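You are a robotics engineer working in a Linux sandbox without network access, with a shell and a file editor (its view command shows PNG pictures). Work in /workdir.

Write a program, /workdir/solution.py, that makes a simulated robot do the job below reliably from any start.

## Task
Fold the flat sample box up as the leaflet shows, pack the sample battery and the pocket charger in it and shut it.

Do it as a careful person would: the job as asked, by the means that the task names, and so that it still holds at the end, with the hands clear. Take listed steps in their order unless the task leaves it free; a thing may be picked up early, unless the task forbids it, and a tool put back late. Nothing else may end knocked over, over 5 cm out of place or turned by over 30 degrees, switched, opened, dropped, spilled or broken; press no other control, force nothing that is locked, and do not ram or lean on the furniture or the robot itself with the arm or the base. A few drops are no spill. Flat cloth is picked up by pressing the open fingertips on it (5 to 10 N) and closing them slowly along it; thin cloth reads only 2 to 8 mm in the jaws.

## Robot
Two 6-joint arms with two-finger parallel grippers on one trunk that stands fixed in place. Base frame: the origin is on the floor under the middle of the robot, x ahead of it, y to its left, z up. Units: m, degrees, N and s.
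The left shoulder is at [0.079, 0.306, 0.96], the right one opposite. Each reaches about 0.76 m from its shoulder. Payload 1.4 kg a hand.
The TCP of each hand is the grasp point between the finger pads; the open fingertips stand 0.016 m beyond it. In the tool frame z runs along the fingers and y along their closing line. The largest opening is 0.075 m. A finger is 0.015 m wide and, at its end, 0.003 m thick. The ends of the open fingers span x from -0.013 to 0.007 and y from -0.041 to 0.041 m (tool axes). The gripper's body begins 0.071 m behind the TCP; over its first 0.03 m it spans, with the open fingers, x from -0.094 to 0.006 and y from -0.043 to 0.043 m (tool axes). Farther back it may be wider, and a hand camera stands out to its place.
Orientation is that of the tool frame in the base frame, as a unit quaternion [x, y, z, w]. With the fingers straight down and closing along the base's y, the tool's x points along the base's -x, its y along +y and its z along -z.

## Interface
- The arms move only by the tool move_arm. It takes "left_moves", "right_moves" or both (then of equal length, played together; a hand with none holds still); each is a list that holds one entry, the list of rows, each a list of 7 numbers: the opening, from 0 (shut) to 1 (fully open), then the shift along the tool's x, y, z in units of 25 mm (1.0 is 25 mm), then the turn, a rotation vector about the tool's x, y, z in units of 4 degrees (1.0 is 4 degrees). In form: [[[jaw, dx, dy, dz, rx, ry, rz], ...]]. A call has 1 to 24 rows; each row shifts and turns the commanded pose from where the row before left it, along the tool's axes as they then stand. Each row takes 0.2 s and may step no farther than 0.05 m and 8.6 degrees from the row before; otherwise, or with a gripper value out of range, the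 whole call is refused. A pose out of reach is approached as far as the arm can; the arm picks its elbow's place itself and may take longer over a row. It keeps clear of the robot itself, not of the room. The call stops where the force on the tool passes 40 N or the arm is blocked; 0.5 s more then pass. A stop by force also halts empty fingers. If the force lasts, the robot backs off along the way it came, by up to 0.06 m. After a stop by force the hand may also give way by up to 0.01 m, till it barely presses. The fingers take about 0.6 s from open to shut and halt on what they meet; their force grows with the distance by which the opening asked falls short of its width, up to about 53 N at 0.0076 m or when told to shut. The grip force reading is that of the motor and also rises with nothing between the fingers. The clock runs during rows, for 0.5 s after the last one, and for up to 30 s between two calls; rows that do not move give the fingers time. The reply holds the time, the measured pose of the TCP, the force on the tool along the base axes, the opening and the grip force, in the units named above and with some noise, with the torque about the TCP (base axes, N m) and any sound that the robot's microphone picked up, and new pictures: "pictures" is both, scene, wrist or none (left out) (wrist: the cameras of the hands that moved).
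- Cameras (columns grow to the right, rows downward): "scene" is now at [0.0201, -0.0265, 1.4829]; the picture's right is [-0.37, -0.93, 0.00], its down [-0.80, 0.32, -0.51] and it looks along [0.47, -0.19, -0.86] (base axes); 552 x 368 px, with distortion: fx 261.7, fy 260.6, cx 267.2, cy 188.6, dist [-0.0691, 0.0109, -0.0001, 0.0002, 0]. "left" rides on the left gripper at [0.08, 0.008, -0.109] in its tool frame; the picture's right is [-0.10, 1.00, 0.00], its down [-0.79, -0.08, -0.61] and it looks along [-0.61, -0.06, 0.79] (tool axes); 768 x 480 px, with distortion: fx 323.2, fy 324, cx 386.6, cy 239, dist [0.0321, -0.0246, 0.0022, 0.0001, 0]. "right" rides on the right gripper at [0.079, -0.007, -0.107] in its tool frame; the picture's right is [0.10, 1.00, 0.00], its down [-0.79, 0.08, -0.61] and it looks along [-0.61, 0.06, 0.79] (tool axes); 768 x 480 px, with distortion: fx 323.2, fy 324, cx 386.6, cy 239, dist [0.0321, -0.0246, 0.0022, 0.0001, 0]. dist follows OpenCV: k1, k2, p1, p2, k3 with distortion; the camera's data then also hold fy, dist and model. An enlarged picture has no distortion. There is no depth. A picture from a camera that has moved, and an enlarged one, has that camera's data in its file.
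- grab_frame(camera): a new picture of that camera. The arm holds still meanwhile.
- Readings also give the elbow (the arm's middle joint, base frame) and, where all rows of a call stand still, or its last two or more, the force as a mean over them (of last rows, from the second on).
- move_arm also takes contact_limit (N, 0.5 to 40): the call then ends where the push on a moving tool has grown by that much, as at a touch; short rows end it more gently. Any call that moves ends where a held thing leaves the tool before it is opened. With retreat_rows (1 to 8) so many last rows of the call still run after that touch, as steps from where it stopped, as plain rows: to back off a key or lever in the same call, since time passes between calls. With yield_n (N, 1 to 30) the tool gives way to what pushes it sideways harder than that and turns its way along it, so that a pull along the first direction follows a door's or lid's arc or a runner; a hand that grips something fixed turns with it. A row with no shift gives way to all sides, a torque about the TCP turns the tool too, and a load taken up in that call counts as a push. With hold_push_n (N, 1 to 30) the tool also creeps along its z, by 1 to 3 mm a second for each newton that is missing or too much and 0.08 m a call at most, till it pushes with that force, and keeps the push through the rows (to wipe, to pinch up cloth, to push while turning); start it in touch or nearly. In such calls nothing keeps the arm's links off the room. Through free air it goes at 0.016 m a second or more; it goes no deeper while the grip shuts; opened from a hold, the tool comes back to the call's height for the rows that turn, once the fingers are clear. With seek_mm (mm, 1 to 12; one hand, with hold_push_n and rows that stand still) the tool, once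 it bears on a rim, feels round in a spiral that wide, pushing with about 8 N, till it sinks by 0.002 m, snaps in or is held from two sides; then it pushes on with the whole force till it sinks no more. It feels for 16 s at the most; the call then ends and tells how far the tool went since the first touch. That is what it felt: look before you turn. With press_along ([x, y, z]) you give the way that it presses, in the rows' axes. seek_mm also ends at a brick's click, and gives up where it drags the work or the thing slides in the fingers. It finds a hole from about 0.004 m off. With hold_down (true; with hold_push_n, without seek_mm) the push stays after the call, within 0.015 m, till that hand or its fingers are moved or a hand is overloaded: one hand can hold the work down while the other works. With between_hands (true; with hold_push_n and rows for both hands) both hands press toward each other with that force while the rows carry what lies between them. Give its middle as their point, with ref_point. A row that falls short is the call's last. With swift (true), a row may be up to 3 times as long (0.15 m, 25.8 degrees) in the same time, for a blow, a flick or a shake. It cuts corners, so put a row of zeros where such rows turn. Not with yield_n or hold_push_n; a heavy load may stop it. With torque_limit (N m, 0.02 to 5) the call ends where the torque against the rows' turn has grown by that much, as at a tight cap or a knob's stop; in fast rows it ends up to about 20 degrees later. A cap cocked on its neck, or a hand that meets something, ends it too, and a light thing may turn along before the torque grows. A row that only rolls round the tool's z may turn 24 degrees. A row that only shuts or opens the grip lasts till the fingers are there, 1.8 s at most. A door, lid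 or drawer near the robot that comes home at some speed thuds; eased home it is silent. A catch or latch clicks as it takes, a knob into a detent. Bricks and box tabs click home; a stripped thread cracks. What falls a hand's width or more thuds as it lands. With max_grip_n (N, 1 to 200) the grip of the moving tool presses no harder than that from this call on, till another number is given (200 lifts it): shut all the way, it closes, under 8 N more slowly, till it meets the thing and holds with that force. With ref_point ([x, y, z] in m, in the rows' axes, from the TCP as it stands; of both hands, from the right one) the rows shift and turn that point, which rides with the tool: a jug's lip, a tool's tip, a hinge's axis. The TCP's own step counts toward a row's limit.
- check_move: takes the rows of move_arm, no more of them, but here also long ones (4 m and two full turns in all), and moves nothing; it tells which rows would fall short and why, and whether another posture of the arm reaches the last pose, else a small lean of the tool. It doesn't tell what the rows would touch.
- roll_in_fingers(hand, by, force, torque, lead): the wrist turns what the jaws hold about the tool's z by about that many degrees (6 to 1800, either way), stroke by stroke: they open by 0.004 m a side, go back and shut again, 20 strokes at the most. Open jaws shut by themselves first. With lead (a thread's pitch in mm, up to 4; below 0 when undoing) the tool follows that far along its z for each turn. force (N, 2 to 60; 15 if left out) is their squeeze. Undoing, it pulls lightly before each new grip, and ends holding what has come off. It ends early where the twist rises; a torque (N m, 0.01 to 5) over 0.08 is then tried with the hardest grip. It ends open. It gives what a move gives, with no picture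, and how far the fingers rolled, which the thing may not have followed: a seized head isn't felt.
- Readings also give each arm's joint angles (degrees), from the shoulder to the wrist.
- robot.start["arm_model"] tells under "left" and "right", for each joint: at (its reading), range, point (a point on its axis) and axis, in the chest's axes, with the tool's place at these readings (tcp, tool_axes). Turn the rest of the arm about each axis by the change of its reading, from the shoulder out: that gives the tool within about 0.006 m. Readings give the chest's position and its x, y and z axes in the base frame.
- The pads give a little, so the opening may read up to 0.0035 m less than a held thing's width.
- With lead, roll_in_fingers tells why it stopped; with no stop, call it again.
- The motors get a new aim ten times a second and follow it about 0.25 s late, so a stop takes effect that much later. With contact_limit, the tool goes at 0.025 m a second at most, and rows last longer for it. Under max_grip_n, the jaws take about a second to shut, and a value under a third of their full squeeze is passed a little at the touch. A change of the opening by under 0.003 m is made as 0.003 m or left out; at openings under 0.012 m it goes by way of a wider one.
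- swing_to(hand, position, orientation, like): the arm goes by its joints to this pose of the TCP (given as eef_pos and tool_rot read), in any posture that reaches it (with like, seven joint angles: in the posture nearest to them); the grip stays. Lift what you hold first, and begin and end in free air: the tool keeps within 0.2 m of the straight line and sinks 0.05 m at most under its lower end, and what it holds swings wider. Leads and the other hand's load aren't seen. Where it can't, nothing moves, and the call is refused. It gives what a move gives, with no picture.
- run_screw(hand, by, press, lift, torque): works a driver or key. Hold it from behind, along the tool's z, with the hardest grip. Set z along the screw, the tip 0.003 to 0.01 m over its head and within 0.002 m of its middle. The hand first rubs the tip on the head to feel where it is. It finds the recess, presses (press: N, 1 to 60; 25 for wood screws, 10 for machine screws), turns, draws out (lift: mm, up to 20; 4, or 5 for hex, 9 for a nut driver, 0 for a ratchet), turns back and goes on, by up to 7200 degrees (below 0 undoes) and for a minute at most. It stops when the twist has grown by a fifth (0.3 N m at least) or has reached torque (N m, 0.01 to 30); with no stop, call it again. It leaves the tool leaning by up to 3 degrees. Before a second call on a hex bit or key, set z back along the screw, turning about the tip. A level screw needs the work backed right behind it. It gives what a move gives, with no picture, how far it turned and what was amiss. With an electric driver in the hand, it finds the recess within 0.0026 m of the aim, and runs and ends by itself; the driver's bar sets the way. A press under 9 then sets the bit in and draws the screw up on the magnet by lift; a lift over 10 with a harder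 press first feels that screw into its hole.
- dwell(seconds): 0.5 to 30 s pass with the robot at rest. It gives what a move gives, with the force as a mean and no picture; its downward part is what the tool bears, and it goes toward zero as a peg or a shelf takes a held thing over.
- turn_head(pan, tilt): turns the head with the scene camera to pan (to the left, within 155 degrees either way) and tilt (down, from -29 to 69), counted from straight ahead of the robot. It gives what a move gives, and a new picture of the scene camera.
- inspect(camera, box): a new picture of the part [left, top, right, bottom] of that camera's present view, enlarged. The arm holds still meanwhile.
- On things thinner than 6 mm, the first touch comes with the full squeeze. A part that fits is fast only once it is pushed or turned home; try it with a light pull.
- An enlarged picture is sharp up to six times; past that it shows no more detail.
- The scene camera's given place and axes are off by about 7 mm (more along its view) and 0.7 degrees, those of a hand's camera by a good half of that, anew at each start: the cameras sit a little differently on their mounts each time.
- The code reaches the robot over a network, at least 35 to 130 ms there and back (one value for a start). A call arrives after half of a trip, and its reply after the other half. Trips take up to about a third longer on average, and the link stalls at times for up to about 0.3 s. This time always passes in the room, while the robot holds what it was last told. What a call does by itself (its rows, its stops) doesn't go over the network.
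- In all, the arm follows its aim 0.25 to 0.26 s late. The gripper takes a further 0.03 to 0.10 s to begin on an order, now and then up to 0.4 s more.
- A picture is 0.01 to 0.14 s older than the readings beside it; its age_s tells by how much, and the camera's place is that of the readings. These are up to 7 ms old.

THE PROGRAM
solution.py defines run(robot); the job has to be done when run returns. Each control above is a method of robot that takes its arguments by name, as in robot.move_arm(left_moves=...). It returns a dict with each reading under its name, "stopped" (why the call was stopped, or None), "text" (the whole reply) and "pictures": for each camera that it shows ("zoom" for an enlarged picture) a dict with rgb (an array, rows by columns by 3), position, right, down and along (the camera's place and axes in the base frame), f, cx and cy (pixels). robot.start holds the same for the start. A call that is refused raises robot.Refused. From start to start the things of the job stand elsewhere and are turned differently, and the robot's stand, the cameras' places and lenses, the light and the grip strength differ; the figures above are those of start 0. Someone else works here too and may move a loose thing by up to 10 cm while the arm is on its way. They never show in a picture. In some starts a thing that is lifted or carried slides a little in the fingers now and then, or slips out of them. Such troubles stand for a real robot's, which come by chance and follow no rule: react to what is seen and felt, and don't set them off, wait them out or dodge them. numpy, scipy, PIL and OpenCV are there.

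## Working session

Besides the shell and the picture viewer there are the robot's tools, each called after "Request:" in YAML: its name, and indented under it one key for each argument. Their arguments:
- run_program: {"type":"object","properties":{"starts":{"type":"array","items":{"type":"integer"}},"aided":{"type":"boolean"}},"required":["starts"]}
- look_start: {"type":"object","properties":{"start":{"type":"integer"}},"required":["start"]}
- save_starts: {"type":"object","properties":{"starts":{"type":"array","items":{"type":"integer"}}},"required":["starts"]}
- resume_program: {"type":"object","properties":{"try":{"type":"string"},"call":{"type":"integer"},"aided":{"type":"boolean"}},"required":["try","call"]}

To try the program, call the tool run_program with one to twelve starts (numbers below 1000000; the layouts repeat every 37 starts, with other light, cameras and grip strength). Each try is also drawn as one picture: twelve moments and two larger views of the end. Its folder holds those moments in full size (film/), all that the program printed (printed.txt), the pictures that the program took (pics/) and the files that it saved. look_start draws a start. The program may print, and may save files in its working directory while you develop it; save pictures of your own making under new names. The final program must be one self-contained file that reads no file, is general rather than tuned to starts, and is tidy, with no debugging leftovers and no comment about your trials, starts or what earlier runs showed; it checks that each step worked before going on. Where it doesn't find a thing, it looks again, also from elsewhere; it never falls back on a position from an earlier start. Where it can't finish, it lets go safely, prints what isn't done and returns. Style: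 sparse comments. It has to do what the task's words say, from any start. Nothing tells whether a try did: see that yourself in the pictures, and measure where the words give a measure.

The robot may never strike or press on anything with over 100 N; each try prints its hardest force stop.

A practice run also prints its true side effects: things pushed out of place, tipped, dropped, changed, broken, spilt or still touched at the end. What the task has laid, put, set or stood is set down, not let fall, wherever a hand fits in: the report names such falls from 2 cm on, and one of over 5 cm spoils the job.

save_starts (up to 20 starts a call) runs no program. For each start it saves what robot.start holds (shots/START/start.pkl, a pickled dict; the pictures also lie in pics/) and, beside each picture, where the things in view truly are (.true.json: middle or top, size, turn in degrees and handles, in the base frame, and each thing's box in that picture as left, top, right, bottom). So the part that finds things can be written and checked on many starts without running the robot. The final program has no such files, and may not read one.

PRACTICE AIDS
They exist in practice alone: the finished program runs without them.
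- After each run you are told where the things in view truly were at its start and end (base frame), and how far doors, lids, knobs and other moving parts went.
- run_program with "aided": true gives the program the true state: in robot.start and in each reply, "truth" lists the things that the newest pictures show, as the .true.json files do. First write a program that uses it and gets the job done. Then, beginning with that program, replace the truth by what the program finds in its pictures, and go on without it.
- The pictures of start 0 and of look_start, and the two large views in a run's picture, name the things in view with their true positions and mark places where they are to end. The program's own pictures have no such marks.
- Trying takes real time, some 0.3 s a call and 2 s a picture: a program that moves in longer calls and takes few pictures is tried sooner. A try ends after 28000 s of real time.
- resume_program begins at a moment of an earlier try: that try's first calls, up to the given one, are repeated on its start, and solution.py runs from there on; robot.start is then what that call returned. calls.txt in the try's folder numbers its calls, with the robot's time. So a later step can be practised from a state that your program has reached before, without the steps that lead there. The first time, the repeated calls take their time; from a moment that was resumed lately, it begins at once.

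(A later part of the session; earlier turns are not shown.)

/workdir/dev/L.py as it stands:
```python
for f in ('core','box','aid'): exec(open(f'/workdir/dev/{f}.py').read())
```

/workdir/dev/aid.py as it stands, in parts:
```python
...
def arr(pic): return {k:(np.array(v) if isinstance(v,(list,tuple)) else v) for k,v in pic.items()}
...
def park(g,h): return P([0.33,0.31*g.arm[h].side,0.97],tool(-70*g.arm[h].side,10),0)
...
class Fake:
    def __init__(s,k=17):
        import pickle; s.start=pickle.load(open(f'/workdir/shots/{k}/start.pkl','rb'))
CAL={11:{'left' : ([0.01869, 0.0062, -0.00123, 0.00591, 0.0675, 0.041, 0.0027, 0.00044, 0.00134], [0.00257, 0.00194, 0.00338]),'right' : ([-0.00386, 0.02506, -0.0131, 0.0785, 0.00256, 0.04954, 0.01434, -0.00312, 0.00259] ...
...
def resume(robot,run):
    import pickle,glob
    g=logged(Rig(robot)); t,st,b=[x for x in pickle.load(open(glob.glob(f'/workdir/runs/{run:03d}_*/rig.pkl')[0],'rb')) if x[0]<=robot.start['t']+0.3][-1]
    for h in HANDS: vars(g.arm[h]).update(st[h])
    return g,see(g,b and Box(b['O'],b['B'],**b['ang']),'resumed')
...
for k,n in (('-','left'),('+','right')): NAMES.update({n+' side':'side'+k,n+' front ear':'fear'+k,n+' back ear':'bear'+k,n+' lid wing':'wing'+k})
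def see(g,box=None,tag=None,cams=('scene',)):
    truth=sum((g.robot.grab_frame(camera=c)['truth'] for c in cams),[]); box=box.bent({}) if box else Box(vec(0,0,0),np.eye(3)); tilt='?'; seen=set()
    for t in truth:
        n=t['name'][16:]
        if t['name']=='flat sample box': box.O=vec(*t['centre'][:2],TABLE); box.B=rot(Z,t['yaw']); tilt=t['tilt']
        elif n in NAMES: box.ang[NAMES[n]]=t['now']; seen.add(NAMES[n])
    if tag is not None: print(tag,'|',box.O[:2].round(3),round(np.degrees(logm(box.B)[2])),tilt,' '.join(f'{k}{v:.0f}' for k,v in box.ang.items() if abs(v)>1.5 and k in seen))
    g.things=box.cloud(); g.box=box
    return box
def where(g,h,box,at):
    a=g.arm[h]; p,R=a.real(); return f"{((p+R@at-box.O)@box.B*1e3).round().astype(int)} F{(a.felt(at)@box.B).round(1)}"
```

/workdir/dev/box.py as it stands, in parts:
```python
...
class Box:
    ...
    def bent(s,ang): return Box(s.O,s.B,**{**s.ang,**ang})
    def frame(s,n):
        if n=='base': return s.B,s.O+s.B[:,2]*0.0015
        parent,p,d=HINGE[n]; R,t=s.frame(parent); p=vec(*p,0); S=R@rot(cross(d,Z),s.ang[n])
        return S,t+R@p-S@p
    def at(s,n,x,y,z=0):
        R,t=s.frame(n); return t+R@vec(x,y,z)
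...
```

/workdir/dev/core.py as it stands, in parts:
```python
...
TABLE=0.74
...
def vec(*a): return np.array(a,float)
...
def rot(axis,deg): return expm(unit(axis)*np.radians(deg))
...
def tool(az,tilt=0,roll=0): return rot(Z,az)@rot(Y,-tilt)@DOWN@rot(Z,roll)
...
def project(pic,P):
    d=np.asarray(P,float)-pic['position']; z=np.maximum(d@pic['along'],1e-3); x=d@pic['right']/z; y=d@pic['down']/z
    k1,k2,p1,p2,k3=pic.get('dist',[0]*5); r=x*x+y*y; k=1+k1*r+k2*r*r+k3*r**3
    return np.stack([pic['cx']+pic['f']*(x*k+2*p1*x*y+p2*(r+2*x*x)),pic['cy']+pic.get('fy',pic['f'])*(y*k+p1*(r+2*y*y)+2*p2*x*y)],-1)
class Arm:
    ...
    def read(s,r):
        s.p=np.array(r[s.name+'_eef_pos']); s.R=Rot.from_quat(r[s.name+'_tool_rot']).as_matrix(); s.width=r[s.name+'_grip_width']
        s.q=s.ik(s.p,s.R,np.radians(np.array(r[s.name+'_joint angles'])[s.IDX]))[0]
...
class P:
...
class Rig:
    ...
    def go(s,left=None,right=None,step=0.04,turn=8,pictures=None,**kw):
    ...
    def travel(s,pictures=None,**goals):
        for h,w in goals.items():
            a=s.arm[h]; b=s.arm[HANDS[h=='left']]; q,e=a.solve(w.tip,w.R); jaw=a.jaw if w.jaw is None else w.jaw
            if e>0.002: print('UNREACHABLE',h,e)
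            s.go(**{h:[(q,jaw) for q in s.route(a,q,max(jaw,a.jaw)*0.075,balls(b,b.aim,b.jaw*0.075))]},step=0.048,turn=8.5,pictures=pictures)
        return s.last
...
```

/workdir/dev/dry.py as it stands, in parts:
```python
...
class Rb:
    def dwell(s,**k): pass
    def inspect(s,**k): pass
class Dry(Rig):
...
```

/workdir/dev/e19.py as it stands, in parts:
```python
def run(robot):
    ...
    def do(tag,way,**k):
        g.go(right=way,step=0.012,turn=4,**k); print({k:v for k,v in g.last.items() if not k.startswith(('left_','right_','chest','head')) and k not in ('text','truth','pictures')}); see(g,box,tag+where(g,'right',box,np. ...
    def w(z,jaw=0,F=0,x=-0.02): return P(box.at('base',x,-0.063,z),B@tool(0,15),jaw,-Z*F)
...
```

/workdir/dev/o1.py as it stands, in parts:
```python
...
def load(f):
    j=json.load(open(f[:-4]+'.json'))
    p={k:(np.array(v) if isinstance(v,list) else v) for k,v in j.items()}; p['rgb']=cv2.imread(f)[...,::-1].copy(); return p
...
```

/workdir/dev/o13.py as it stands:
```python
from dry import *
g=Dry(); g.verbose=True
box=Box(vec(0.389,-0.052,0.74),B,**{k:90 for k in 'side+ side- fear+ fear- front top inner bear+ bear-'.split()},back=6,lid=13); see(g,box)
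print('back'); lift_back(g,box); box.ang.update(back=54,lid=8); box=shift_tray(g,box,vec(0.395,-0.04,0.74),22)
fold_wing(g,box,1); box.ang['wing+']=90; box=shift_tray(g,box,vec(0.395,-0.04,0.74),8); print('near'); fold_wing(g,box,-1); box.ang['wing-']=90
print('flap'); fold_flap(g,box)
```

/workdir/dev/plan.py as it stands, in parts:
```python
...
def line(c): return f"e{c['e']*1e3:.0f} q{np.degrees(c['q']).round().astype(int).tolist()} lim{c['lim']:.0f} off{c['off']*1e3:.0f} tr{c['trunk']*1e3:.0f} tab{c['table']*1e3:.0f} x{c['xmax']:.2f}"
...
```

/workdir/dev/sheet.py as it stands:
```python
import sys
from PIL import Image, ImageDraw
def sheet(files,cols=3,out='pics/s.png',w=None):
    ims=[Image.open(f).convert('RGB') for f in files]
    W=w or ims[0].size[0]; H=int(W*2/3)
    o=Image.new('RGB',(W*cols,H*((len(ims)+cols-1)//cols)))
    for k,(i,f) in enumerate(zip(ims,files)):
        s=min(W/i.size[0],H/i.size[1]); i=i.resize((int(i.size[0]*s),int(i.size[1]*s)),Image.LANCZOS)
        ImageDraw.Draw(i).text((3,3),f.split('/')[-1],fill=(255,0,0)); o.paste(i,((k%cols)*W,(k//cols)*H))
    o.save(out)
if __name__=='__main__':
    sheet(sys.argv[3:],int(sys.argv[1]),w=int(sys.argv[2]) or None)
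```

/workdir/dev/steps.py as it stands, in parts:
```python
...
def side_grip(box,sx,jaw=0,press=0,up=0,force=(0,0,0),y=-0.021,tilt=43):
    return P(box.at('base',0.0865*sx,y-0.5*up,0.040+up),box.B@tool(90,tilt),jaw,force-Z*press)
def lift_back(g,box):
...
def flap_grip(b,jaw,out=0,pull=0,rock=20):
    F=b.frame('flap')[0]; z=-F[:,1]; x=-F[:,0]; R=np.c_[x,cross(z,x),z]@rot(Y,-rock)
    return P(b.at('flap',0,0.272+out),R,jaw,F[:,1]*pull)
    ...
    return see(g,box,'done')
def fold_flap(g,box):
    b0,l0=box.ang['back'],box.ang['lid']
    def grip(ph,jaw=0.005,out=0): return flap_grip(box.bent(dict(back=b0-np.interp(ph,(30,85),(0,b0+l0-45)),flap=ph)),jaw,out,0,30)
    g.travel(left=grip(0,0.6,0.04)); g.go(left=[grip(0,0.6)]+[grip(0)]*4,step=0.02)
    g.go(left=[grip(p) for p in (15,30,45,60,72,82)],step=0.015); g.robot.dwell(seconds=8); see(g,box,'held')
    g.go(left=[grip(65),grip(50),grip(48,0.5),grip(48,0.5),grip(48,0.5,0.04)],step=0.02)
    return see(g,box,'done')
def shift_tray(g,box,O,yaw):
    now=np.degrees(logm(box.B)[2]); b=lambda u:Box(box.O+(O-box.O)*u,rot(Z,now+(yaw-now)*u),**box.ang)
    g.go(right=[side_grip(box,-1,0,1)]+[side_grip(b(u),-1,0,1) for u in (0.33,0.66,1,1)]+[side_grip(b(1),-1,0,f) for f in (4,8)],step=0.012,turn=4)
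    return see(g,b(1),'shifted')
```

View /workdir/pics/s.png

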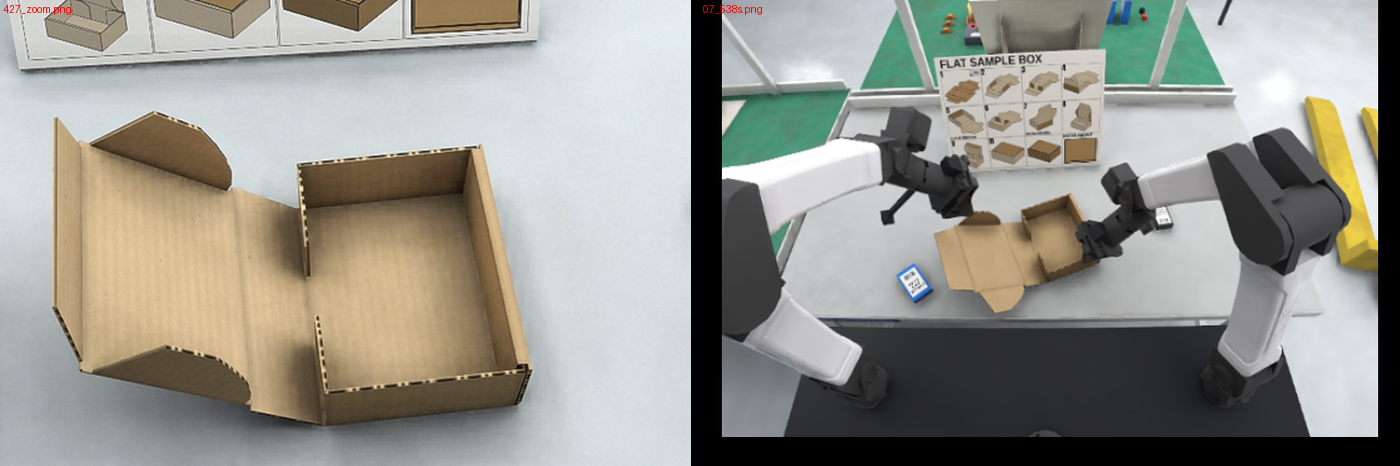

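```bash
cd /workdir
python3 - <<'E'
import json,glob
for t in json.load(open(glob.glob('shots/5/**/*scene*.true.json',recursive=True)[0])):
    if isinstance(t,dict) and t['name'] in('sample battery','pocket charger','flat sample box inside','flat sample box lid'): print(t)
s=open('dev/steps.py').read()
s+='''def pack(g,box,h,c,yaw,width,spot):
    a=g.arm[h]; mid=-30*a.side; az=(yaw-mid+90)%180-90+mid; R=tool(az); c=vec(*c[:2],TABLE+0.004); S=box.B@tool(-90*a.side); d=box.at('base',*spot,0.0055)
    g.travel(**{h:P(c+Z*0.05,R,1)}); g.go(**{h:[P(c+Z*0.015,R),P(c,R),P(c,R)]},step=0.02)
    g.go(**{h:[P(c,R,0)]*7},max_grip_n=20); print('width',a.width)
    g.go(**{h:P(c+Z*0.03,R)},step=0.02); g.travel(**{h:P(d+Z*0.085,S)})
    jaw=(width+0.008)/0.075
    g.go(**{h:[P(d+Z*0.01,S),P(d,S),P(d,S,force=-2*Z),P(d,S,force=-2*Z)]},step=0.015); print(where(g,h,box,0*Z))
    g.go(**{h:[P(d,S,jaw)]*3+[P(d+Z*0.085,S)]},step=0.025,max_grip_n=200)
    g.travel(**{h:park(g,h)})
def shut(g,box):
    B=box.B; b0,l0,f0=(box.ang[k] for k in ('back','lid','flap')); L,Rr=g.arm['left'],g.arm['right']; up=vec(0,-0.039,0)
    def press(back,lid,r,t=None,N=0,stop=0,off=0):
        b=box.bent(dict(back=back,lid=lid)); Q=b.at('lid',0,0.1244+r,-0.003-off); n=b.frame('lid')[0][:,2]
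        if t is None: t=np.degrees(np.arccos((0.0705-(Q-box.O)@B[:,1])/0.078))
        return P(Q,B@rot(X,-t)@tool(0,20),1,n*N-B[:,1]*stop,up)
    S=B@rot(X,62)@tool(0,15)
    def stop(F=0,off=0): return P(box.at('base',0,-0.070-off,0.043),S,0,B[:,1]*F)
    def tuck(lid,ph,N=0,off=0,a=0.029):
        b=box.bent(dict(back=90,lid=lid,flap=ph)); F=b.frame('flap')[0]
        return P(b.at('flap',0,0.2475+a,-0.004-off),S,0,(F[:,2]-F[:,1]*np.interp(ph,(80,100),(0.5,0.2)))*N)
    def do(tag,**k):
        g.go(**k,step=0.012,turn=5); see(g,box,f"{tag} {where(g,'left',box,up)} {where(g,'right',box,0*Z)} {g.last.get('heard','')}")
    w=press(b0,l0,0.108,70); w.tip=w.tip+B[:,1]*0.04
    g.travel(left=w,right=stop(0,0.025))
    do('touch',left=[press(b0,l0,0.108,70)],right=stop())
    do('up',left=[press(60,8,0.105,70,1),press(80,14,0.10,70,1.5),press(90,18,0.085,70,2)],right=[stop(0.5),stop(1),stop(1.5)])
    do('over',left=[press(90,26,0.065,70,3),press(90,38,0.056,66,3.5)],right=stop(2.5))
    do('in',left=[press(90,48,0.053,60,3.8),press(90,54,0.052,None,3.8)],right=stop(2))
    w=stop(0,0.05); v=tuck(54,f0,0,0.02); v2=P(v.tip-B[:,1]*0.05,S,0)
    do('round',right=[stop(),w,v2,v]); 
    do('t1',right=[tuck(54,f0),tuck(54,60,2),tuck(54,75,4)],left=[press(90,54,0.052,None,3.5,k) for k in (0,0,0.5,1,1.5)])
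    do('t2',right=[tuck(54,90,5.5),tuck(54,100,6),tuck(54,112,6)],left=[press(90,54,0.052,None,2,k) for k in (3,4,4.5)])
    do('down',right=[tuck(k,110,6) for k in (60,66,72)],left=[press(90,k,0.052,None,2,4.5) for k in (60,66,72)])
    w=tuck(72,100); w.tip=w.tip-B[:,1]*0.03+Z*0.015
    do('free',right=[tuck(72,100),w],left=[press(90,72,0.052,None,4,1)])
    do('shut',left=[press(90,k,0.054,None,6,1) for k in (80,88)])
    T=B@rot(X,40)@tool(0,15); c=box.at('base',0,-0.04,0.061)
    do('home',right=[P(c+Z*0.04-B[:,1]*0.03,T),P(c+Z*0.015,T),P(c,T),P(c,T,force=-6*Z),P(c,T,force=-12*Z),P(c,T,force=-12*Z)])
    w=press(90,88,0.054); w.tip=w.tip+Z*0.05+B[:,1]*0.03
    do('off',right=[P(c,T),P(c+Z*0.04-B[:,1]*0.03,T)],left=[press(90,88,0.054),w])
'''
open('dev/steps.py','w').write(s)
open('dev/o13.py','w').write('''from dry import *
g=Dry(); g.verbose=True
box=Box(vec(0.408,-0.047,0.74),rot(Z,6),**{k:90 for k in 'side+ side- fear+ fear- front top inner bear+ bear- wing+ wing-'.split()},back=40,flap=44); see(g,box)
pack(g,box,'left',(0.291,0.3),220,0.05,(-0.034,0.004)); pack(g,box,'right',(0.467,-0.303),9,0.044,(0.036,0.004)); print('shut'); shut(g,box)
''')
E
cd dev; python3 o13.py
```

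```text
  1 l 16 gap438 cgap438 trunk65 table126 lim16 off0 xmax442
  2 l 4 gap478 cgap478 trunk38 table76 lim39 off0 xmax425
  3 l 7 gap489 cgap489 trunk38 table76 lim39 off0 xmax424
width 0.0
  4 l 2 gap479 cgap479 trunk44 table91 lim40 off0 xmax425
! 5 l 28 gap62 cgap62 trunk72 table130 lim0 off0 xmax512
  6 l 8 gap79 cgap79 trunk163 table79 lim14 off7 xmax459

  7 l 7 gap74 cgap74 trunk154 table79 lim11 off0 xmax459
  8 l 13 gap98 cgap98 trunk178 table178 lim12 off0 xmax487
  9 r 9 gap436 cgap436 trunk161 table126 lim16 off0 xmax612
  10 r 4 gap466 cgap466 trunk195 table76 lim35 off0 xmax612
  11 r 7 gap466 cgap466 trunk195 table76 lim40 off0 xmax612
width 0.0
  12 r 2 gap466 cgap466 trunk197 table91 lim36 off0 xmax612
  13 r 16 gap188 cgap188 trunk206 table114 lim17 off0 xmax618
  14 r 9 gap187 cgap187 trunk203 table79 lim20 off7 xmax531

  15 r 7 gap186 cgap186 trunk206 table79 lim17 off0 xmax532
  16 r 9 gap229 cgap229 trunk178 table191 lim14 off0 xmax540
shut
  17 l 16 gap432 cgap432 trunk58 table57 lim20 off0 xmax485
  18 r 13 gap326 cgap326 trunk123 table47 lim19 off0 xmax530
  19 lr 4 gap262 cgap262 trunk30 table47 lim22 off0 xmax525
  20 lr 16 gap129 cgap122 trunk27 table47 lim27 off4 xmax520
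  21 lr 5 gap105 cgap95 trunk16 table47 lim25 off11 xmax520
  22 lr 3 gap92 cgap83 trunk30 table47 lim27 off17 xmax520
  23 r 20 gap92 cgap88 trunk120 table46 lim26 off0 xmax535
  24 lr 5 gap73 cgap67 trunk57 table73 lim28 off16 xmax519
  25 lr 3 gap56 cgap35 trunk57 table73 lim27 off17 xmax516
  26 lr 3 gap54 cgap30 trunk67 table71 lim25 off21 xmax516
  27 lr 6 gap55 cgap41 trunk72 table71 lim26 off22 xmax525
  28 l 3 gap84 cgap102 trunk66 table73 lim47 off42 xmax467
  29 r 18 gap24 cgap52 trunk95 table97 lim32 off57 xmax525
  30 lr 10 gap24 cgap30 trunk70 table73 lim47 off45 xmax517
```

```bash
cd /workdir && f=$(ls shots/5/pics/*scene*true.json shots/5/*scene*true.json 2>/dev/null | head -1); python3 - <<E
import json
d=json.load(open('$f')); 
d=d if isinstance(d,list) else list(d.values())[0]
for t in d:
    if t['name'] in('sample battery','pocket charger','flat sample box inside','flat sample box lid'): print(t)
E
cat > dev/e21.py <<'E'
def run(robot):
    g,box=resume(robot,40)
    try:
        pack(g,box,'left',(0.291,0.3),220,0.05,(-0.034,0.004)); box=see(g,box,'1'); pack(g,box,'right',(0.467,-0.303),9,0.044,(0.036,0.004)); box=see(g,box,'2')
        robot.inspect(camera='scene',box=[190,130,355,240]); shut(g,box)
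        g.travel(left=park(g,'left'),right=park(g,'right')); robot.dwell(seconds=10); see(g,box,'end'); robot.inspect(camera='scene',box=[220,160,340,240])
    except Stop: see(g,box,'stopped')
E
./mk e21
```

```text
Traceback (most recent call last):
  File "<stdin>", line 4, in <module>
TypeError: 'float' object is not iterable
```

```bash
cd /workdir && f=$(ls shots/5/pics/*scene*true.json shots/5/*scene*true.json 2>/dev/null | head -1); python3 - <<E
import json
d=json.load(open('$f')); print(d.keys())
for v in d.values():
  if isinstance(v,list):
    for t in v:
      if t['name'] in('sample battery','pocket charger','flat sample box inside','flat sample box lid'): print(t)
E
```

```text
dict_keys(['time_s', 'things'])
{'name': 'sample battery', 'centre': [0.291, 0.3, 0.748], 'size': [0.05, 0.085, 0.017], 'yaw': 130.0, 'tilt': 0, 'foot_top_z': [0.74, 0.757], 'box': [171, 176, 199, 209]}
{'name': 'flat sample box inside', 'top': [0.386, -0.047, 0.743], 'size': [0.146, 0.096], 'yaw': 0.0}
{'name': 'pocket charger', 'centre': [0.467, -0.303, 0.749], 'size': [0.044, 0.068, 0.018], 'yaw': -81.0, 'tilt': 0, 'foot_top_z': [0.74, 0.758], 'box': [389, 155, 409, 178]}
{'name': 'flat sample box lid', 'centre': [0.386, 0.138, 0.741], 'moves': 'turns', 'axis': [1.0, 0.0, 0.0], 'pivot': [0.386, 0.076, 0.741], 'now': -0.0, 'shut_open': [90.0, 0.0], 'box': [221, 146, 272, 200]}
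```

Request:
resume_program:
  try: "040_start5"
  call: 378
  aided: true

```text
start 5: the program ran to its end; ended at 696 s after 52 calls; force stops 0; side effects: none; picture: runs/041_start5/film.png
truly, at the start (base frame, m): flat sample box middle [0.386, -0.048, 0.741], turned 0.0 degrees; sample battery middle [0.291, 0.3, 0.748], turned 130.0 degrees; flat sample box inside top [0.386, -0.047, 0.743], turned 0.0 degrees; pocket charger middle [0.467, -0.303, 0.749], turned -81.0 degrees; flat sample box left lid wing middle [0.282, 0.141, 0.741], turned to 0.0 degrees (shut 90.0, open 0.0); flat sample box lid middle [0.386, 0.138, 0.741], turned to -0.0 degrees (shut 90.0, open 0.0); flat sample box left back ear middle [0.27, 0.044, 0.741], turned to 0.0 degrees (shut 90.0, open 0.0); flat sample box lid flap middle [0.386, 0.224, 0.741], turned to -0.0 degrees (shut 90.0, open 0.0); flat sample box back wall middle [0.386, 0.047, 0.741], turned to -0.0 degrees (shut 90.0, open 0.0); flat sample box right lid wing middle [0.489, 0.141, 0.741], turned to 0.0 degrees (shut 90.0, open 0.0); flat sample box left side middle [0.27, -0.049, 0.741], turned to -0.0 degrees (shut 90.0, open 0.0); flat sample box right back ear middle [0.501, 0.044, 0.741], turned to 0.0 degrees (shut 90.0, open 0.0); flat sample box right side middle [0.502, -0.048, 0.741], turned to -0.0 degrees (shut 90.0, open 0.0); flat sample box left front ear middle [0.271, -0.141, 0.741], turned to -0.0 degrees (shut 90.0, open 0.0); flat sample box front wall middle [0.386, -0.144, 0.741], turned to -0.0 degrees (shut 90.0, open 0.0); flat sample box inner wall middle [0.386, -0.208, 0.741], turned to -0.0 degrees (shut 90.0, open 0.0)
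truly, at the end (base frame, m): flat sample box middle [0.412, -0.051, 0.741], turned 8.0 degrees; sample battery middle [0.376, -0.062, 0.751], turned 7.0 degrees; flat sample box inside top [0.412, -0.049, 0.743], turned 8.0 degrees; pocket charger middle [0.448, -0.045, 0.752], turned 7.0 degrees; flat sample box wall top middle [0.421, -0.114, 0.8], turned to 80.6 degrees (shut 90.0, open 0.0); flat sample box left front ear middle [0.363, -0.121, 0.771], turned to 89.6 degrees (shut 90.0, open 0.0); flat sample box lid flap middle [0.403, 0.02, 0.926], turned to 30.5 degrees (shut 90.0, open 0.0); flat sample box front wall middle [0.421, -0.117, 0.771], turned to 89.6 degrees (shut 90.0, open 0.0); flat sample box lid middle [0.4, 0.044, 0.846], turned to 49.9 degrees (shut 90.0, open 0.0); flat sample box inner wall middle [0.42, -0.11, 0.772], turned to 98.6 degrees (shut 90.0, open 0.0); flat sample box left lid wing middle [0.321, 0.012, 0.846], turned to 88.5 degrees (shut 90.0, open 0.0); flat sample box left side middle [0.326, -0.062, 0.771], turned to 89.1 degrees (shut 90.0, open 0.0); flat sample box right lid wing middle [0.484, 0.034, 0.846], turned to 88.3 degrees (shut 90.0, open 0.0); flat sample box back wall middle [0.401, 0.034, 0.763], turned to 48.6 degrees (shut 90.0, open 0.0); flat sample box left back ear middle [0.347, 0.005, 0.771], turned to 88.6 degrees (shut 90.0, open 0.0); flat sample box right side middle [0.498, -0.039, 0.771], turned to 89.9 degrees (shut 90.0, open 0.0)
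truly, parts that move: flat sample box left lid wing turns from 90 (shut) to 0 (open) degrees: 0 at the start, 0 to 148.8 on the way, 88.5 at the end; flat sample box lid turns from 90 (shut) to 0 (open) degrees: -0 at the start, -11.7 to 87.8 on the way, 49.9 at the end; flat sample box left back ear turns from 90 (shut) to 0 (open) degrees: 0 at the start, 0 to 91.9 on the way, 88.6 at the end; flat sample box lid flap turns from 90 (shut) to 0 (open) degrees: -0 at the start, -17.8 to 77.5 on the way, 30.5 at the end; flat sample box back wall turns from 90 (shut) to 0 (open) degrees: -0 at the start, -0.1 to 90.5 on the way, 48.6 at the end; flat sample box right lid wing turns from 90 (shut) to 0 (open) degrees: 0 at the start, 0 to 148 on the way, 88.3 at the end; flat sample box left side turns from 90 (shut) to 0 (open) degrees: -0 at the start, -0 to 91.3 on the way, 89.1 at the end; flat sample box right back ear turns from 90 (shut) to 0 (open) degrees: 0 at the start, 0 to 90.1 on the way, 89.6 at the end
front90 top81 inner99 back40 flap44 side+90 bear+89 wing+88 side-89 bear-90 wing-89
width 0.0435
[36  5  6] F[ 0.5 -0.4 -1.9]
2 | [ 0.408 -0.047] 6 0 front90 top81 inner99 back40 flap44 side+90 bear+89 wing+88 side-89 bear-90 wing-89
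touch [  0 196 108] F[-1.1  0.6 -1.1] [  0 -71  44] F[ 0.7  0.5 -0.7]  | [ 0.408 -0.047] 6 0 front90 top81 inner99 back42 flap44 side+90 bear+89 wing+88 side-89 bear-90 wing-89
up [ -1  43 143] F[ 0.2 -2.6 -0.8] [ -1 -68  45] F[ 0.   0.2 -0.3]  | [ 0.408 -0.047] 6 0 front90 top81 inner99 back90 lid19 flap44 side+90 bear+90 wing+88 side-89 bear-90 wing-89
over [  2  38 107] F[ 0.7 -6.6 -3.2] [  1 -68  44] F[-0.9  0.7  0.2]  | [ 0.409 -0.049] 6 0 front90 top81 inner99 back90 lid34 flap44 side+90 bear+90 wing+88 side-89 bear-90 wing-89
in [ 2 27 92] F[-0.3 -2.4 -2.6] [  1 -69  44] F[-0.5  0.6  0.1]  | [ 0.409 -0.049] 6 0 front90 top81 inner99 back90 lid55 flap44 side+90 bear+90 wing+88 side-89 bear-90 wing-89
round [ 2 27 92] F[-0.3 -2.3 -2.6] [  1 -66 152] F[ 0.8  0.9 -0.9]  | [ 0.409 -0.049] 6 0 front90 top81 inner99 back90 lid56 flap44 side+90 bear+90 wing+88 side-89 bear-90 wing-89
t1 [-1 24 91] F[-0.8 -1.  -1. ] [ -3 -53 121] F[ 0.6  2.4 -2.2]  | [ 0.408 -0.049] 6 0 front90 top81 inner99 back90 lid61 flap48 side+90 bear+90 wing+88 side-89 bear-90 wing-89
t2 [-3 25 90] F[-0.1 -4.6 -0.5] [ -2 -36 120] F[ 0.6  4.7 -3.1]  | [ 0.409 -0.049] 7 0 front90 top81 inner99 back85 lid67 flap45 side+90 bear+89 wing+88 side-89 bear-89 wing-88
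down [-3 18 78] F[ 0.3 -5.9 -2.5] [  1 -47  91] F[ 0.7  6.2 -3.3]  | [ 0.41  -0.046] 8 0 front90 top81 inner99 back87 lid80 flap45 side+90 bear+89 wing+88 side-89 bear-89 wing-88
free [-5 22 71] F[ 0.2 -3.2 -3.4] [  1 -87  83] F[ 0.2 -1.   0.2]  | [ 0.41  -0.046] 8 0 front90 top81 inner99 back90 lid82 flap45 side+90 bear+90 wing+88 side-89 bear-91 wing-88
shut [-5 15 66] F[ 1.7 -5.3 -9. ] [  1 -88  83] F[ 0.3 -0.8  0.2]  | [ 0.412 -0.051] 8 0 front90 top81 inner99 back90 lid86 flap34 side+90 bear+90 wing+88 side-89 bear-92 wing-88
home [-5 15 65] F[ 1.3 -4.6 -8.2] [  2 -43  65] F[  1.2   2.5 -14.2]  | [ 0.412 -0.051] 8 0 front90 top81 inner99 back90 lid88 flap11 side+90 bear+90 wing+88 side-89 bear-91 wing-88
off [  0  41 113] F[-0.6  1.8  1.7] [  1 -70 101] F[-0.  -0.9  0.5]  | [ 0.412 -0.051] 8 0 front90 top81 inner99 back86 lid75 flap29 side+90 bear+90 wing+88 side-89 bear-89 wing-88
end | [ 0.412 -0.051] 8 0 front90 top81 inner99 back49 lid50 flap30 side+90 bear+90 wing+88 side-89 bear-89 wing-88
```

```bash
cd /workdir
grep -n inspect runs/041_start5/calls.txt | tail -3; python3 - <<'E'
s=open('dev/steps.py').read()
i=s.index("def fold_flap"); j=s.index("def shift_tray")
s=s[:i]+'''def fold_flap(g,box,goal=106):
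    b0,l0,f0=(box.ang[k] for k in ('back','lid','flap'))
    def grip(ph,jaw=0.005,out=0): return flap_grip(box.bent(dict(back=min(b0,134-l0-ph),flap=ph)),jaw,out,0,30)
    g.travel(left=grip(f0,0.6,0.04)); g.go(left=[grip(f0,0.6)]+[grip(f0)]*4,step=0.02)
    g.go(left=[grip(p) for p in np.linspace(f0,goal,8)[1:]],step=0.015); g.robot.dwell(seconds=10); see(g,box,'held')
    g.go(left=[grip(90),grip(75),grip(62),grip(62,0.5),grip(62,0.5),grip(62,0.5,0.04)],step=0.02)
    return see(g,box,'done')
'''+s[j:]
i=s.index("    def tuck("); j=s.index("    def do(tag")
s=s[:i]+'''    def tuck(lid,ph,N=0,off=0,a=0.038):
        b=box.bent(dict(back=90,lid=lid,flap=ph)); F=b.frame('flap')[0]
        return P(b.at('flap',0,0.2475+a,-0.003-off),B@rot(X,np.interp(ph,(65,105),(30,48)))@tool(0,15),0,F[:,2]*N)
'''+s[j:]
i=s.index("    do('in'"); j=s.index("    do('shut'")
s=s[:i]+'''    do('in',left=[press(90,45,0.054,62,3.5),press(90,51,0.052,None,3.5)],right=stop(1.5))
    w=stop(0,0.05); v=tuck(52,f0,0,0.018); v2=P(v.tip-B[:,1]*0.04,v.R,0)
    do('round',right=[stop(),w,v2,v]); 
    for lid,ph,N,a,k in ((53,f0+8,0.8,0.039,0.3),(55,80,2.2,0.039,1),(57,92,3.5,0.038,2),(57,104,4.5,0.037,3.2),(58,114,5,0.036,3.8)):
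        do(f't{ph:.0f}',right=[tuck(lid,ph,N,0,a)],left=[press(90,52,0.052,None,2,k)])
    do('down',right=[tuck(k,111,5,0,0.034) for k in (63,67,70)],left=[press(90,k,0.052,None,2,3.8) for k in (61,66,70)])
    w=tuck(70,100,0,0,0.032); w.tip=w.tip-B[:,1]*0.03+Z*0.015
    do('free',right=[tuck(70,100,0,0,0.032),w],left=[press(90,70,0.052,None,4,0.5)])
'''+s[j:]
s=s.replace("    do('shut',left=[press(90,k,0.054,None,6,1) for k in (80,88)])\n","")
i=s.index("    T=B@rot(X,40)")
s=s[:i]+'''    T=B@rot(X,35)@tool(0,15); top=lambda lid,F=0,up=0:P(box.bent(dict(back=90,lid=lid)).at('lid',0,0.228,-0.002-up),T,0,-F*Z)
    w=top(70,0,0.025); w.tip=w.tip-B[:,1]*0.03
    do('above',right=[w,top(70,0,0.015)])
    w=press(90,70,0.052); w.tip=w.tip+Z*0.03+B[:,1]*0.04
    do('on',right=[top(70),top(74,3)]); do('loff',left=[press(90,70,0.052),w])
    do('home',right=[top(82,5),top(90,6),top(90,12),top(90,12)])
    do('off',right=[top(90),top(90,0,0.04)])
'''
open('dev/steps.py','w').write(s)
open('dev/o13.py','w').write('''from dry import *
g=Dry(); g.verbose=True
box=Box(vec(0.408,-0.047,0.74),rot(Z,6),**{k:90 for k in 'side+ side- fear+ fear- front top inner bear+ bear- wing+ wing-'.split()},back=40,flap=44); see(g,box)
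fold_flap(g,box); box.ang.update(back=30,flap=62); print('shut'); shut(g,box)
''')
open('dev/e21.py','w').write('''def run(robot):
    g,box=resume(robot,41)
    try:
        g.travel(right=side_grip(box,-1,0.5,0,0.04)); g.go(right=[side_grip(box,-1,0.5)]+[side_grip(box,-1)]*3+[side_grip(box,-1,0,f) for f in (4,8)],step=0.02)
        box=fold_flap(g,box); g.go(right=[side_grip(box,-1)]+[side_grip(box,-1,0.5)]*2+[side_grip(box,-1,0.5,0,0.04)]); box=see(g,box,'x')
        shut(g,box)
        g.travel(left=park(g,'left'),right=park(g,'right')); robot.dwell(seconds=10); see(g,box,'end'); robot.inspect(camera='scene',box=[220,160,340,240])
    except Stop: see(g,box,'stopped')
''')
s=open('dev/aid.py').read()
s=s.replace("if abs(v)>1.5 and k in seen))","if abs(v)>1.5 and k in seen and k not in QUIET))").replace("def see(","QUIET=set()\ndef see(")
open('dev/aid.py','w').write(s)
s=open('dev/e21.py').read(); open('dev/e21.py','w').write("QUIET|=set('front top inner side+ side- bear+ bear- fear+ fear-'.split())\n"+s)
E
cd dev; python3 o13.py | grep -v '^ '; cd ..; ./mk e21
```

```text
378:378 598.5 s inspect
399:399 642.5 s inspect
430:430 695.8 s inspect
shut
```

Request:
resume_program:
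  try: "041_start5"
  call: 399
  aided: true

```text
start 5: the program ran to its end; ended at 734 s after 54 calls; force stops 0; side effects: none; picture: runs/042_start5/film.png
truly, at the start (base frame, m): flat sample box middle [0.386, -0.048, 0.741], turned 0.0 degrees; sample battery middle [0.291, 0.3, 0.748], turned 130.0 degrees; flat sample box inside top [0.386, -0.047, 0.743], turned 0.0 degrees; pocket charger middle [0.467, -0.303, 0.749], turned -81.0 degrees; flat sample box left lid wing middle [0.282, 0.141, 0.741], turned to 0.0 degrees (shut 90.0, open 0.0); flat sample box lid middle [0.386, 0.138, 0.741], turned to -0.0 degrees (shut 90.0, open 0.0); flat sample box left back ear middle [0.27, 0.044, 0.741], turned to 0.0 degrees (shut 90.0, open 0.0); flat sample box lid flap middle [0.386, 0.224, 0.741], turned to -0.0 degrees (shut 90.0, open 0.0); flat sample box back wall middle [0.386, 0.047, 0.741], turned to -0.0 degrees (shut 90.0, open 0.0); flat sample box right lid wing middle [0.489, 0.141, 0.741], turned to 0.0 degrees (shut 90.0, open 0.0); flat sample box left side middle [0.27, -0.049, 0.741], turned to -0.0 degrees (shut 90.0, open 0.0); flat sample box right back ear middle [0.501, 0.044, 0.741], turned to 0.0 degrees (shut 90.0, open 0.0); flat sample box right side middle [0.502, -0.048, 0.741], turned to -0.0 degrees (shut 90.0, open 0.0); flat sample box left front ear middle [0.271, -0.141, 0.741], turned to -0.0 degrees (shut 90.0, open 0.0); flat sample box front wall middle [0.386, -0.144, 0.741], turned to -0.0 degrees (shut 90.0, open 0.0); flat sample box inner wall middle [0.386, -0.208, 0.741], turned to -0.0 degrees (shut 90.0, open 0.0)
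truly, at the end (base frame, m): flat sample box middle [0.412, -0.055, 0.741], turned 5.0 degrees; sample battery middle [0.374, -0.063, 0.751], turned 5.0 degrees; flat sample box wall top middle [0.417, -0.118, 0.8], turned to 80.7 degrees (shut 90.0, open 0.0); flat sample box front wall middle [0.418, -0.122, 0.771], turned to 89.6 degrees (shut 90.0, open 0.0); flat sample box inner wall middle [0.417, -0.114, 0.772], turned to 98.5 degrees (shut 90.0, open 0.0); flat sample box lid flap middle [0.417, -0.111, 0.768], turned to 86.5 degrees (shut 90.0, open 0.0); flat sample box left side middle [0.325, -0.063, 0.771], turned to 89.6 degrees (shut 90.0, open 0.0); flat sample box left lid wing middle [0.329, -0.059, 0.775], turned to 88.6 degrees (shut 90.0, open 0.0); flat sample box lid middle [0.411, -0.05, 0.796], turned to 93.5 degrees (shut 90.0, open 0.0); flat sample box left back ear middle [0.349, 0.003, 0.771], turned to 89.6 degrees (shut 90.0, open 0.0); flat sample box back wall middle [0.406, 0.012, 0.771], turned to 89.5 degrees (shut 90.0, open 0.0); flat sample box right lid wing middle [0.494, -0.044, 0.775], turned to 88.3 degrees (shut 90.0, open 0.0); flat sample box right side middle [0.498, -0.047, 0.771], turned to 89.9 degrees (shut 90.0, open 0.0)
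truly, parts that move: flat sample box left lid wing turns from 90 (shut) to 0 (open) degrees: 0 at the start, 0 to 88.6 on the way, 88.6 at the end; flat sample box lid turns from 90 (shut) to 0 (open) degrees: -0 at the start, -0.1 to 93.5 on the way, 93.5 at the end; flat sample box left back ear turns from 90 (shut) to 0 (open) degrees: 0 at the start, 0 to 90.3 on the way, 89.6 at the end; flat sample box lid flap turns from 90 (shut) to 0 (open) degrees: -0 at the start, -0 to 130.1 on the way, 86.5 at the end; flat sample box back wall turns from 90 (shut) to 0 (open) degrees: -0 at the start, -0 to 90.4 on the way, 89.5 at the end; flat sample box right lid wing turns from 90 (shut) to 0 (open) degrees: 0 at the start, 0 to 88.3 on the way, 88.3 at the end; flat sample box left side turns from 90 (shut) to 0 (open) degrees: -0 at the start, -0 to 89.6 on the way, 89.6 at the end; flat sample box right back ear turns from 90 (shut) to 0 (open) degrees: 0 at the start, 0 to 90.3 on the way, 89.6 at the end
resumed | [ 0.408 -0.047] 6 0 back40 flap44 wing+88 wing-89
held | [ 0.412 -0.048] 6 0 back29 lid2 flap104 wing+88 wing-89
done | [ 0.412 -0.048] 6 0 back40 flap61 wing+88 wing-89
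x | [ 0.412 -0.048] 6 0 back40 flap61 wing+88 wing-89
touch [  1 196 109] F[ 0.2 -0.8 -0.2] [  0 -70  45] F[ 0.8  0.5 -0.7]  | [ 0.412 -0.048] 6 0 back42 flap61 wing+88 wing-89
up [ -1  43 143] F[ 0.5 -2.6 -0.4] [  0 -67  46] F[-0.5 -0.5 -0.2]  | [ 0.412 -0.047] 6 0 back90 lid19 flap61 wing+88 wing-89
over [  3  38 107] F[ 0.7 -6.2 -2.6] [  2 -68  46] F[-0.6  0.7 -0.2]  | [ 0.412 -0.049] 6 0 back90 lid35 flap61 wing+88 wing-89
in [ 4 27 96] F[-0.8 -1.3 -2.1] [  2 -69  45] F[-0.2  0.5  0.1]  | [ 0.412 -0.05 ] 6 0 back90 lid52 flap61 wing+88 wing-89
round [ 3 27 95] F[-0.8 -1.1 -2.1] [ -1 -76 136] F[ 0.9 -0.3 -0. ]  | [ 0.412 -0.05 ] 6 0 back90 lid52 flap61 wing+88 wing-89
t69 [ 3 27 95] F[-0.5 -1.  -1.4] [  2 -68 117] F[ 0.5  1.2 -2. ]  | [ 0.412 -0.051] 6 0 back90 lid52 flap67 wing+88 wing-89
t80 [ 2 26 95] F[-0.6 -0.7 -0.9] [  2 -61 107] F[ 0.2  1.3 -1.7]  | [ 0.412 -0.051] 6 0 back90 lid53 flap84 wing+88 wing-89
t92 [ 2 25 95] F[-0.8 -1.3 -0.8] [  1 -54  99] F[-0.2  2.  -1.7]  | [ 0.412 -0.051] 6 0 back90 lid54 flap98 wing+88 wing-89
t104 [ 1 25 95] F[-0.7 -2.1 -0.4] [ -2 -46  96] F[ 0.5  3.1 -1.7]  | [ 0.412 -0.051] 6 0 back90 lid54 flap111 wing+88 wing-89
t114 [ 1 25 95] F[-0.8 -2.5 -0.5] [ -1 -40  96] F[ 0.1  3.8 -2. ]  | [ 0.412 -0.051] 6 0 back90 lid54 flap119 wing+88 wing-89
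down [ 1 14 87] F[-0.1 -3.1 -2.3] [ -2 -43  75] F[ 0.4  3.4 -0.6]  | [ 0.412 -0.055] 5 0 back90 lid65 flap130 wing+88 wing-89
free [ 1 16 81] F[-0.8  0.2 -2.3] [  0 -88  84] F[-0.  -0.6  0. ]  | [ 0.412 -0.055] 5 0 back87 lid74 flap97 wing+88 wing-89
above [ 1 16 81] F[-0.8  0.2 -2.3] [  2 -26 116] F[ 1.   1.4 -2.8]  | [ 0.412 -0.055] 5 0 back87 lid75 flap97 wing+88 wing-89
on [-2 18 77] F[-0.2 -0.5 -1.9] [ -1 -33  88] F[ 0.4  0.3 -2.9]  | [ 0.412 -0.055] 5 0 back87 lid79 flap96 wing+88 wing-89
loff [  1  57 109] F[-0.5  2.   1.4] [ -1 -34  89] F[ 0.5  0.5 -3.2]  | [ 0.412 -0.055] 5 0 back87 lid79 flap96 wing+88 wing-89
home [  0  57 108] F[-0.4  2.2  1.4] [ -5 -41  56] F[  0.8   1.3 -11.4]  | [ 0.412 -0.055] 5 0 back90 lid93 flap87 wing+88 wing-89
off [  0  57 108] F[-0.4  2.1  1.3] [ -1 -37  98] F[-0.4 -1.3  1.3]  | [ 0.412 -0.055] 5 0 back90 lid94 flap86 wing+88 wing-89
end | [ 0.412 -0.055] 5 0 back90 lid94 flap86 wing+88 wing-89
```

```bash
cd /workdir
python3 dev/sheet.py 2 700 $(ls runs/042_start5/pics/*zoom.png | tail -1) runs/042_start5/film/07*
```

```text
(no output)
```

View /workdir/pics/s.png

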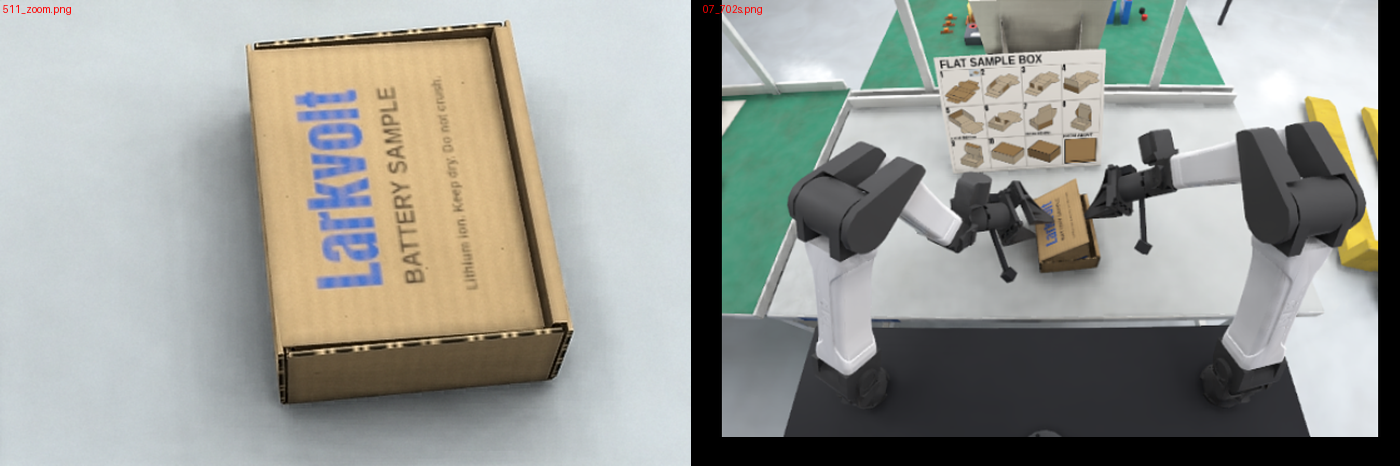

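```bash
cd /workdir && ls shots/5 shots/5/* | head -20; cat > dev/v1.py <<'E'
from L import *
import pickle,json,glob
tiles=[]
for k in range(20):
    st=pickle.load(open(f'/workdir/shots/{k}/start.pkl','rb')); pic=arr(st['pictures']['scene'])
    xs,ys=np.meshgrid(np.arange(0.9,0.1,-0.004),np.arange(0.7,-0.7,-0.004),indexing='ij')
    uv=project(pic,np.stack([xs,ys,0*xs+TABLE],-1)).astype(np.float32); im=cv2.remap(pic['rgb'],uv[...,0],uv[...,1],cv2.INTER_LINEAR)[...,::-1].copy()
    for x in (0.3,0.6): cv2.line(im,(0,int((0.9-x)/0.004)),(350,int((0.9-x)/0.004)),(0,0,255),1)
    cv2.putText(im,str(k),(3,14),0,0.5,(0,255,255),2); tiles.append(im)
    T={t['name']:t for f in glob.glob(f'/workdir/shots/{k}/**/*true.json',recursive=True) for t in json.load(open(f))['things']}
    print(k,*[(T[n]['centre'][:2],T[n]['yaw']) if n in T else None for n in ('flat sample box','sample battery','pocket charger')])
cv2.imwrite('/workdir/pics/s.png',np.vstack([np.hstack(tiles[i:i+4]) for i in range(0,20,4)]))
E
cd dev; python3 v1.py
```

```text
shots/5/start.pkl

shots/5:
pics
start.pkl

shots/5/pics:
000_left.json
000_left.png
000_left.true.json
000_right.json
000_right.png
000_right.true.json
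000_scene.json
000_scene.png
000_scene.true.json
0 ([0.532, -0.199], 30.0) ([0.548, 0.247], -120.0) ([0.454, -0.44], -175.0)
1 ([0.511, -0.093], -5.0) ([0.401, 0.304], -94.0) ([0.655, -0.461], 29.0)
2 ([0.42, 0.002], -169.0) ([0.42, 0.459], -46.0) ([0.31, -0.4], -129.0)
3 ([0.373, -0.08], -1.0) ([0.371, 0.278], -133.0) ([0.439, -0.416], 152.0)
4 ([0.418, -0.02], 13.0) ([0.515, 0.367], -46.0) ([0.6, -0.266], 122.0)
5 ([0.386, -0.048], 0.0) ([0.291, 0.3], 130.0) ([0.467, -0.303], -81.0)
6 ([0.488, -0.009], -170.0) ([0.393, 0.303], -175.0) ([0.435, -0.411], -16.0)
7 ([0.476, -0.158], 18.0) ([0.533, 0.313], 27.0) ([0.429, -0.445], -9.0)
8 ([0.402, -0.079], 153.0) ([0.294, 0.304], 36.0) ([0.379, -0.41], -65.0)
9 ([0.43, 0.001], 123.0) ([0.462, 0.294], -111.0) ([0.545, -0.33], -55.0)
10 ([0.365, -0.009], -34.0) ([0.366, 0.348], 95.0) ([0.393, -0.251], 75.0)
11 ([0.477, -0.061], -6.0) ([0.59, 0.262], 86.0) ([0.574, -0.478], 84.0)
12 ([0.411, 0.025], -22.0) ([0.464, 0.4], 93.0) ([0.379, -0.251], 23.0)
13 ([0.362, -0.061], 8.0) ([0.445, 0.313], -149.0) ([0.402, -0.354], -152.0)
14 ([0.519, -0.069], 21.0) ([0.531, 0.257], -15.0) ([0.487, -0.346], -147.0)
15 ([0.437, -0.067], -24.0) ([0.47, 0.257], -19.0) ([0.494, -0.391], -145.0)
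16 ([0.505, -0.073], 156.0) ([0.464, 0.258], 159.0) ([0.4, -0.449], 22.0)
17 ([0.475, -0.108], -2.0) ([0.578, 0.344], 70.0) ([0.712, -0.331], -13.0)
18 ([0.35, -0.115], 14.0) ([0.406, 0.219], 178.0) ([0.305, -0.402], -52.0)
19 ([0.51, 0.026], 24.0) ([0.551, 0.309], -118.0) ([0.405, -0.255], 142.0)
```

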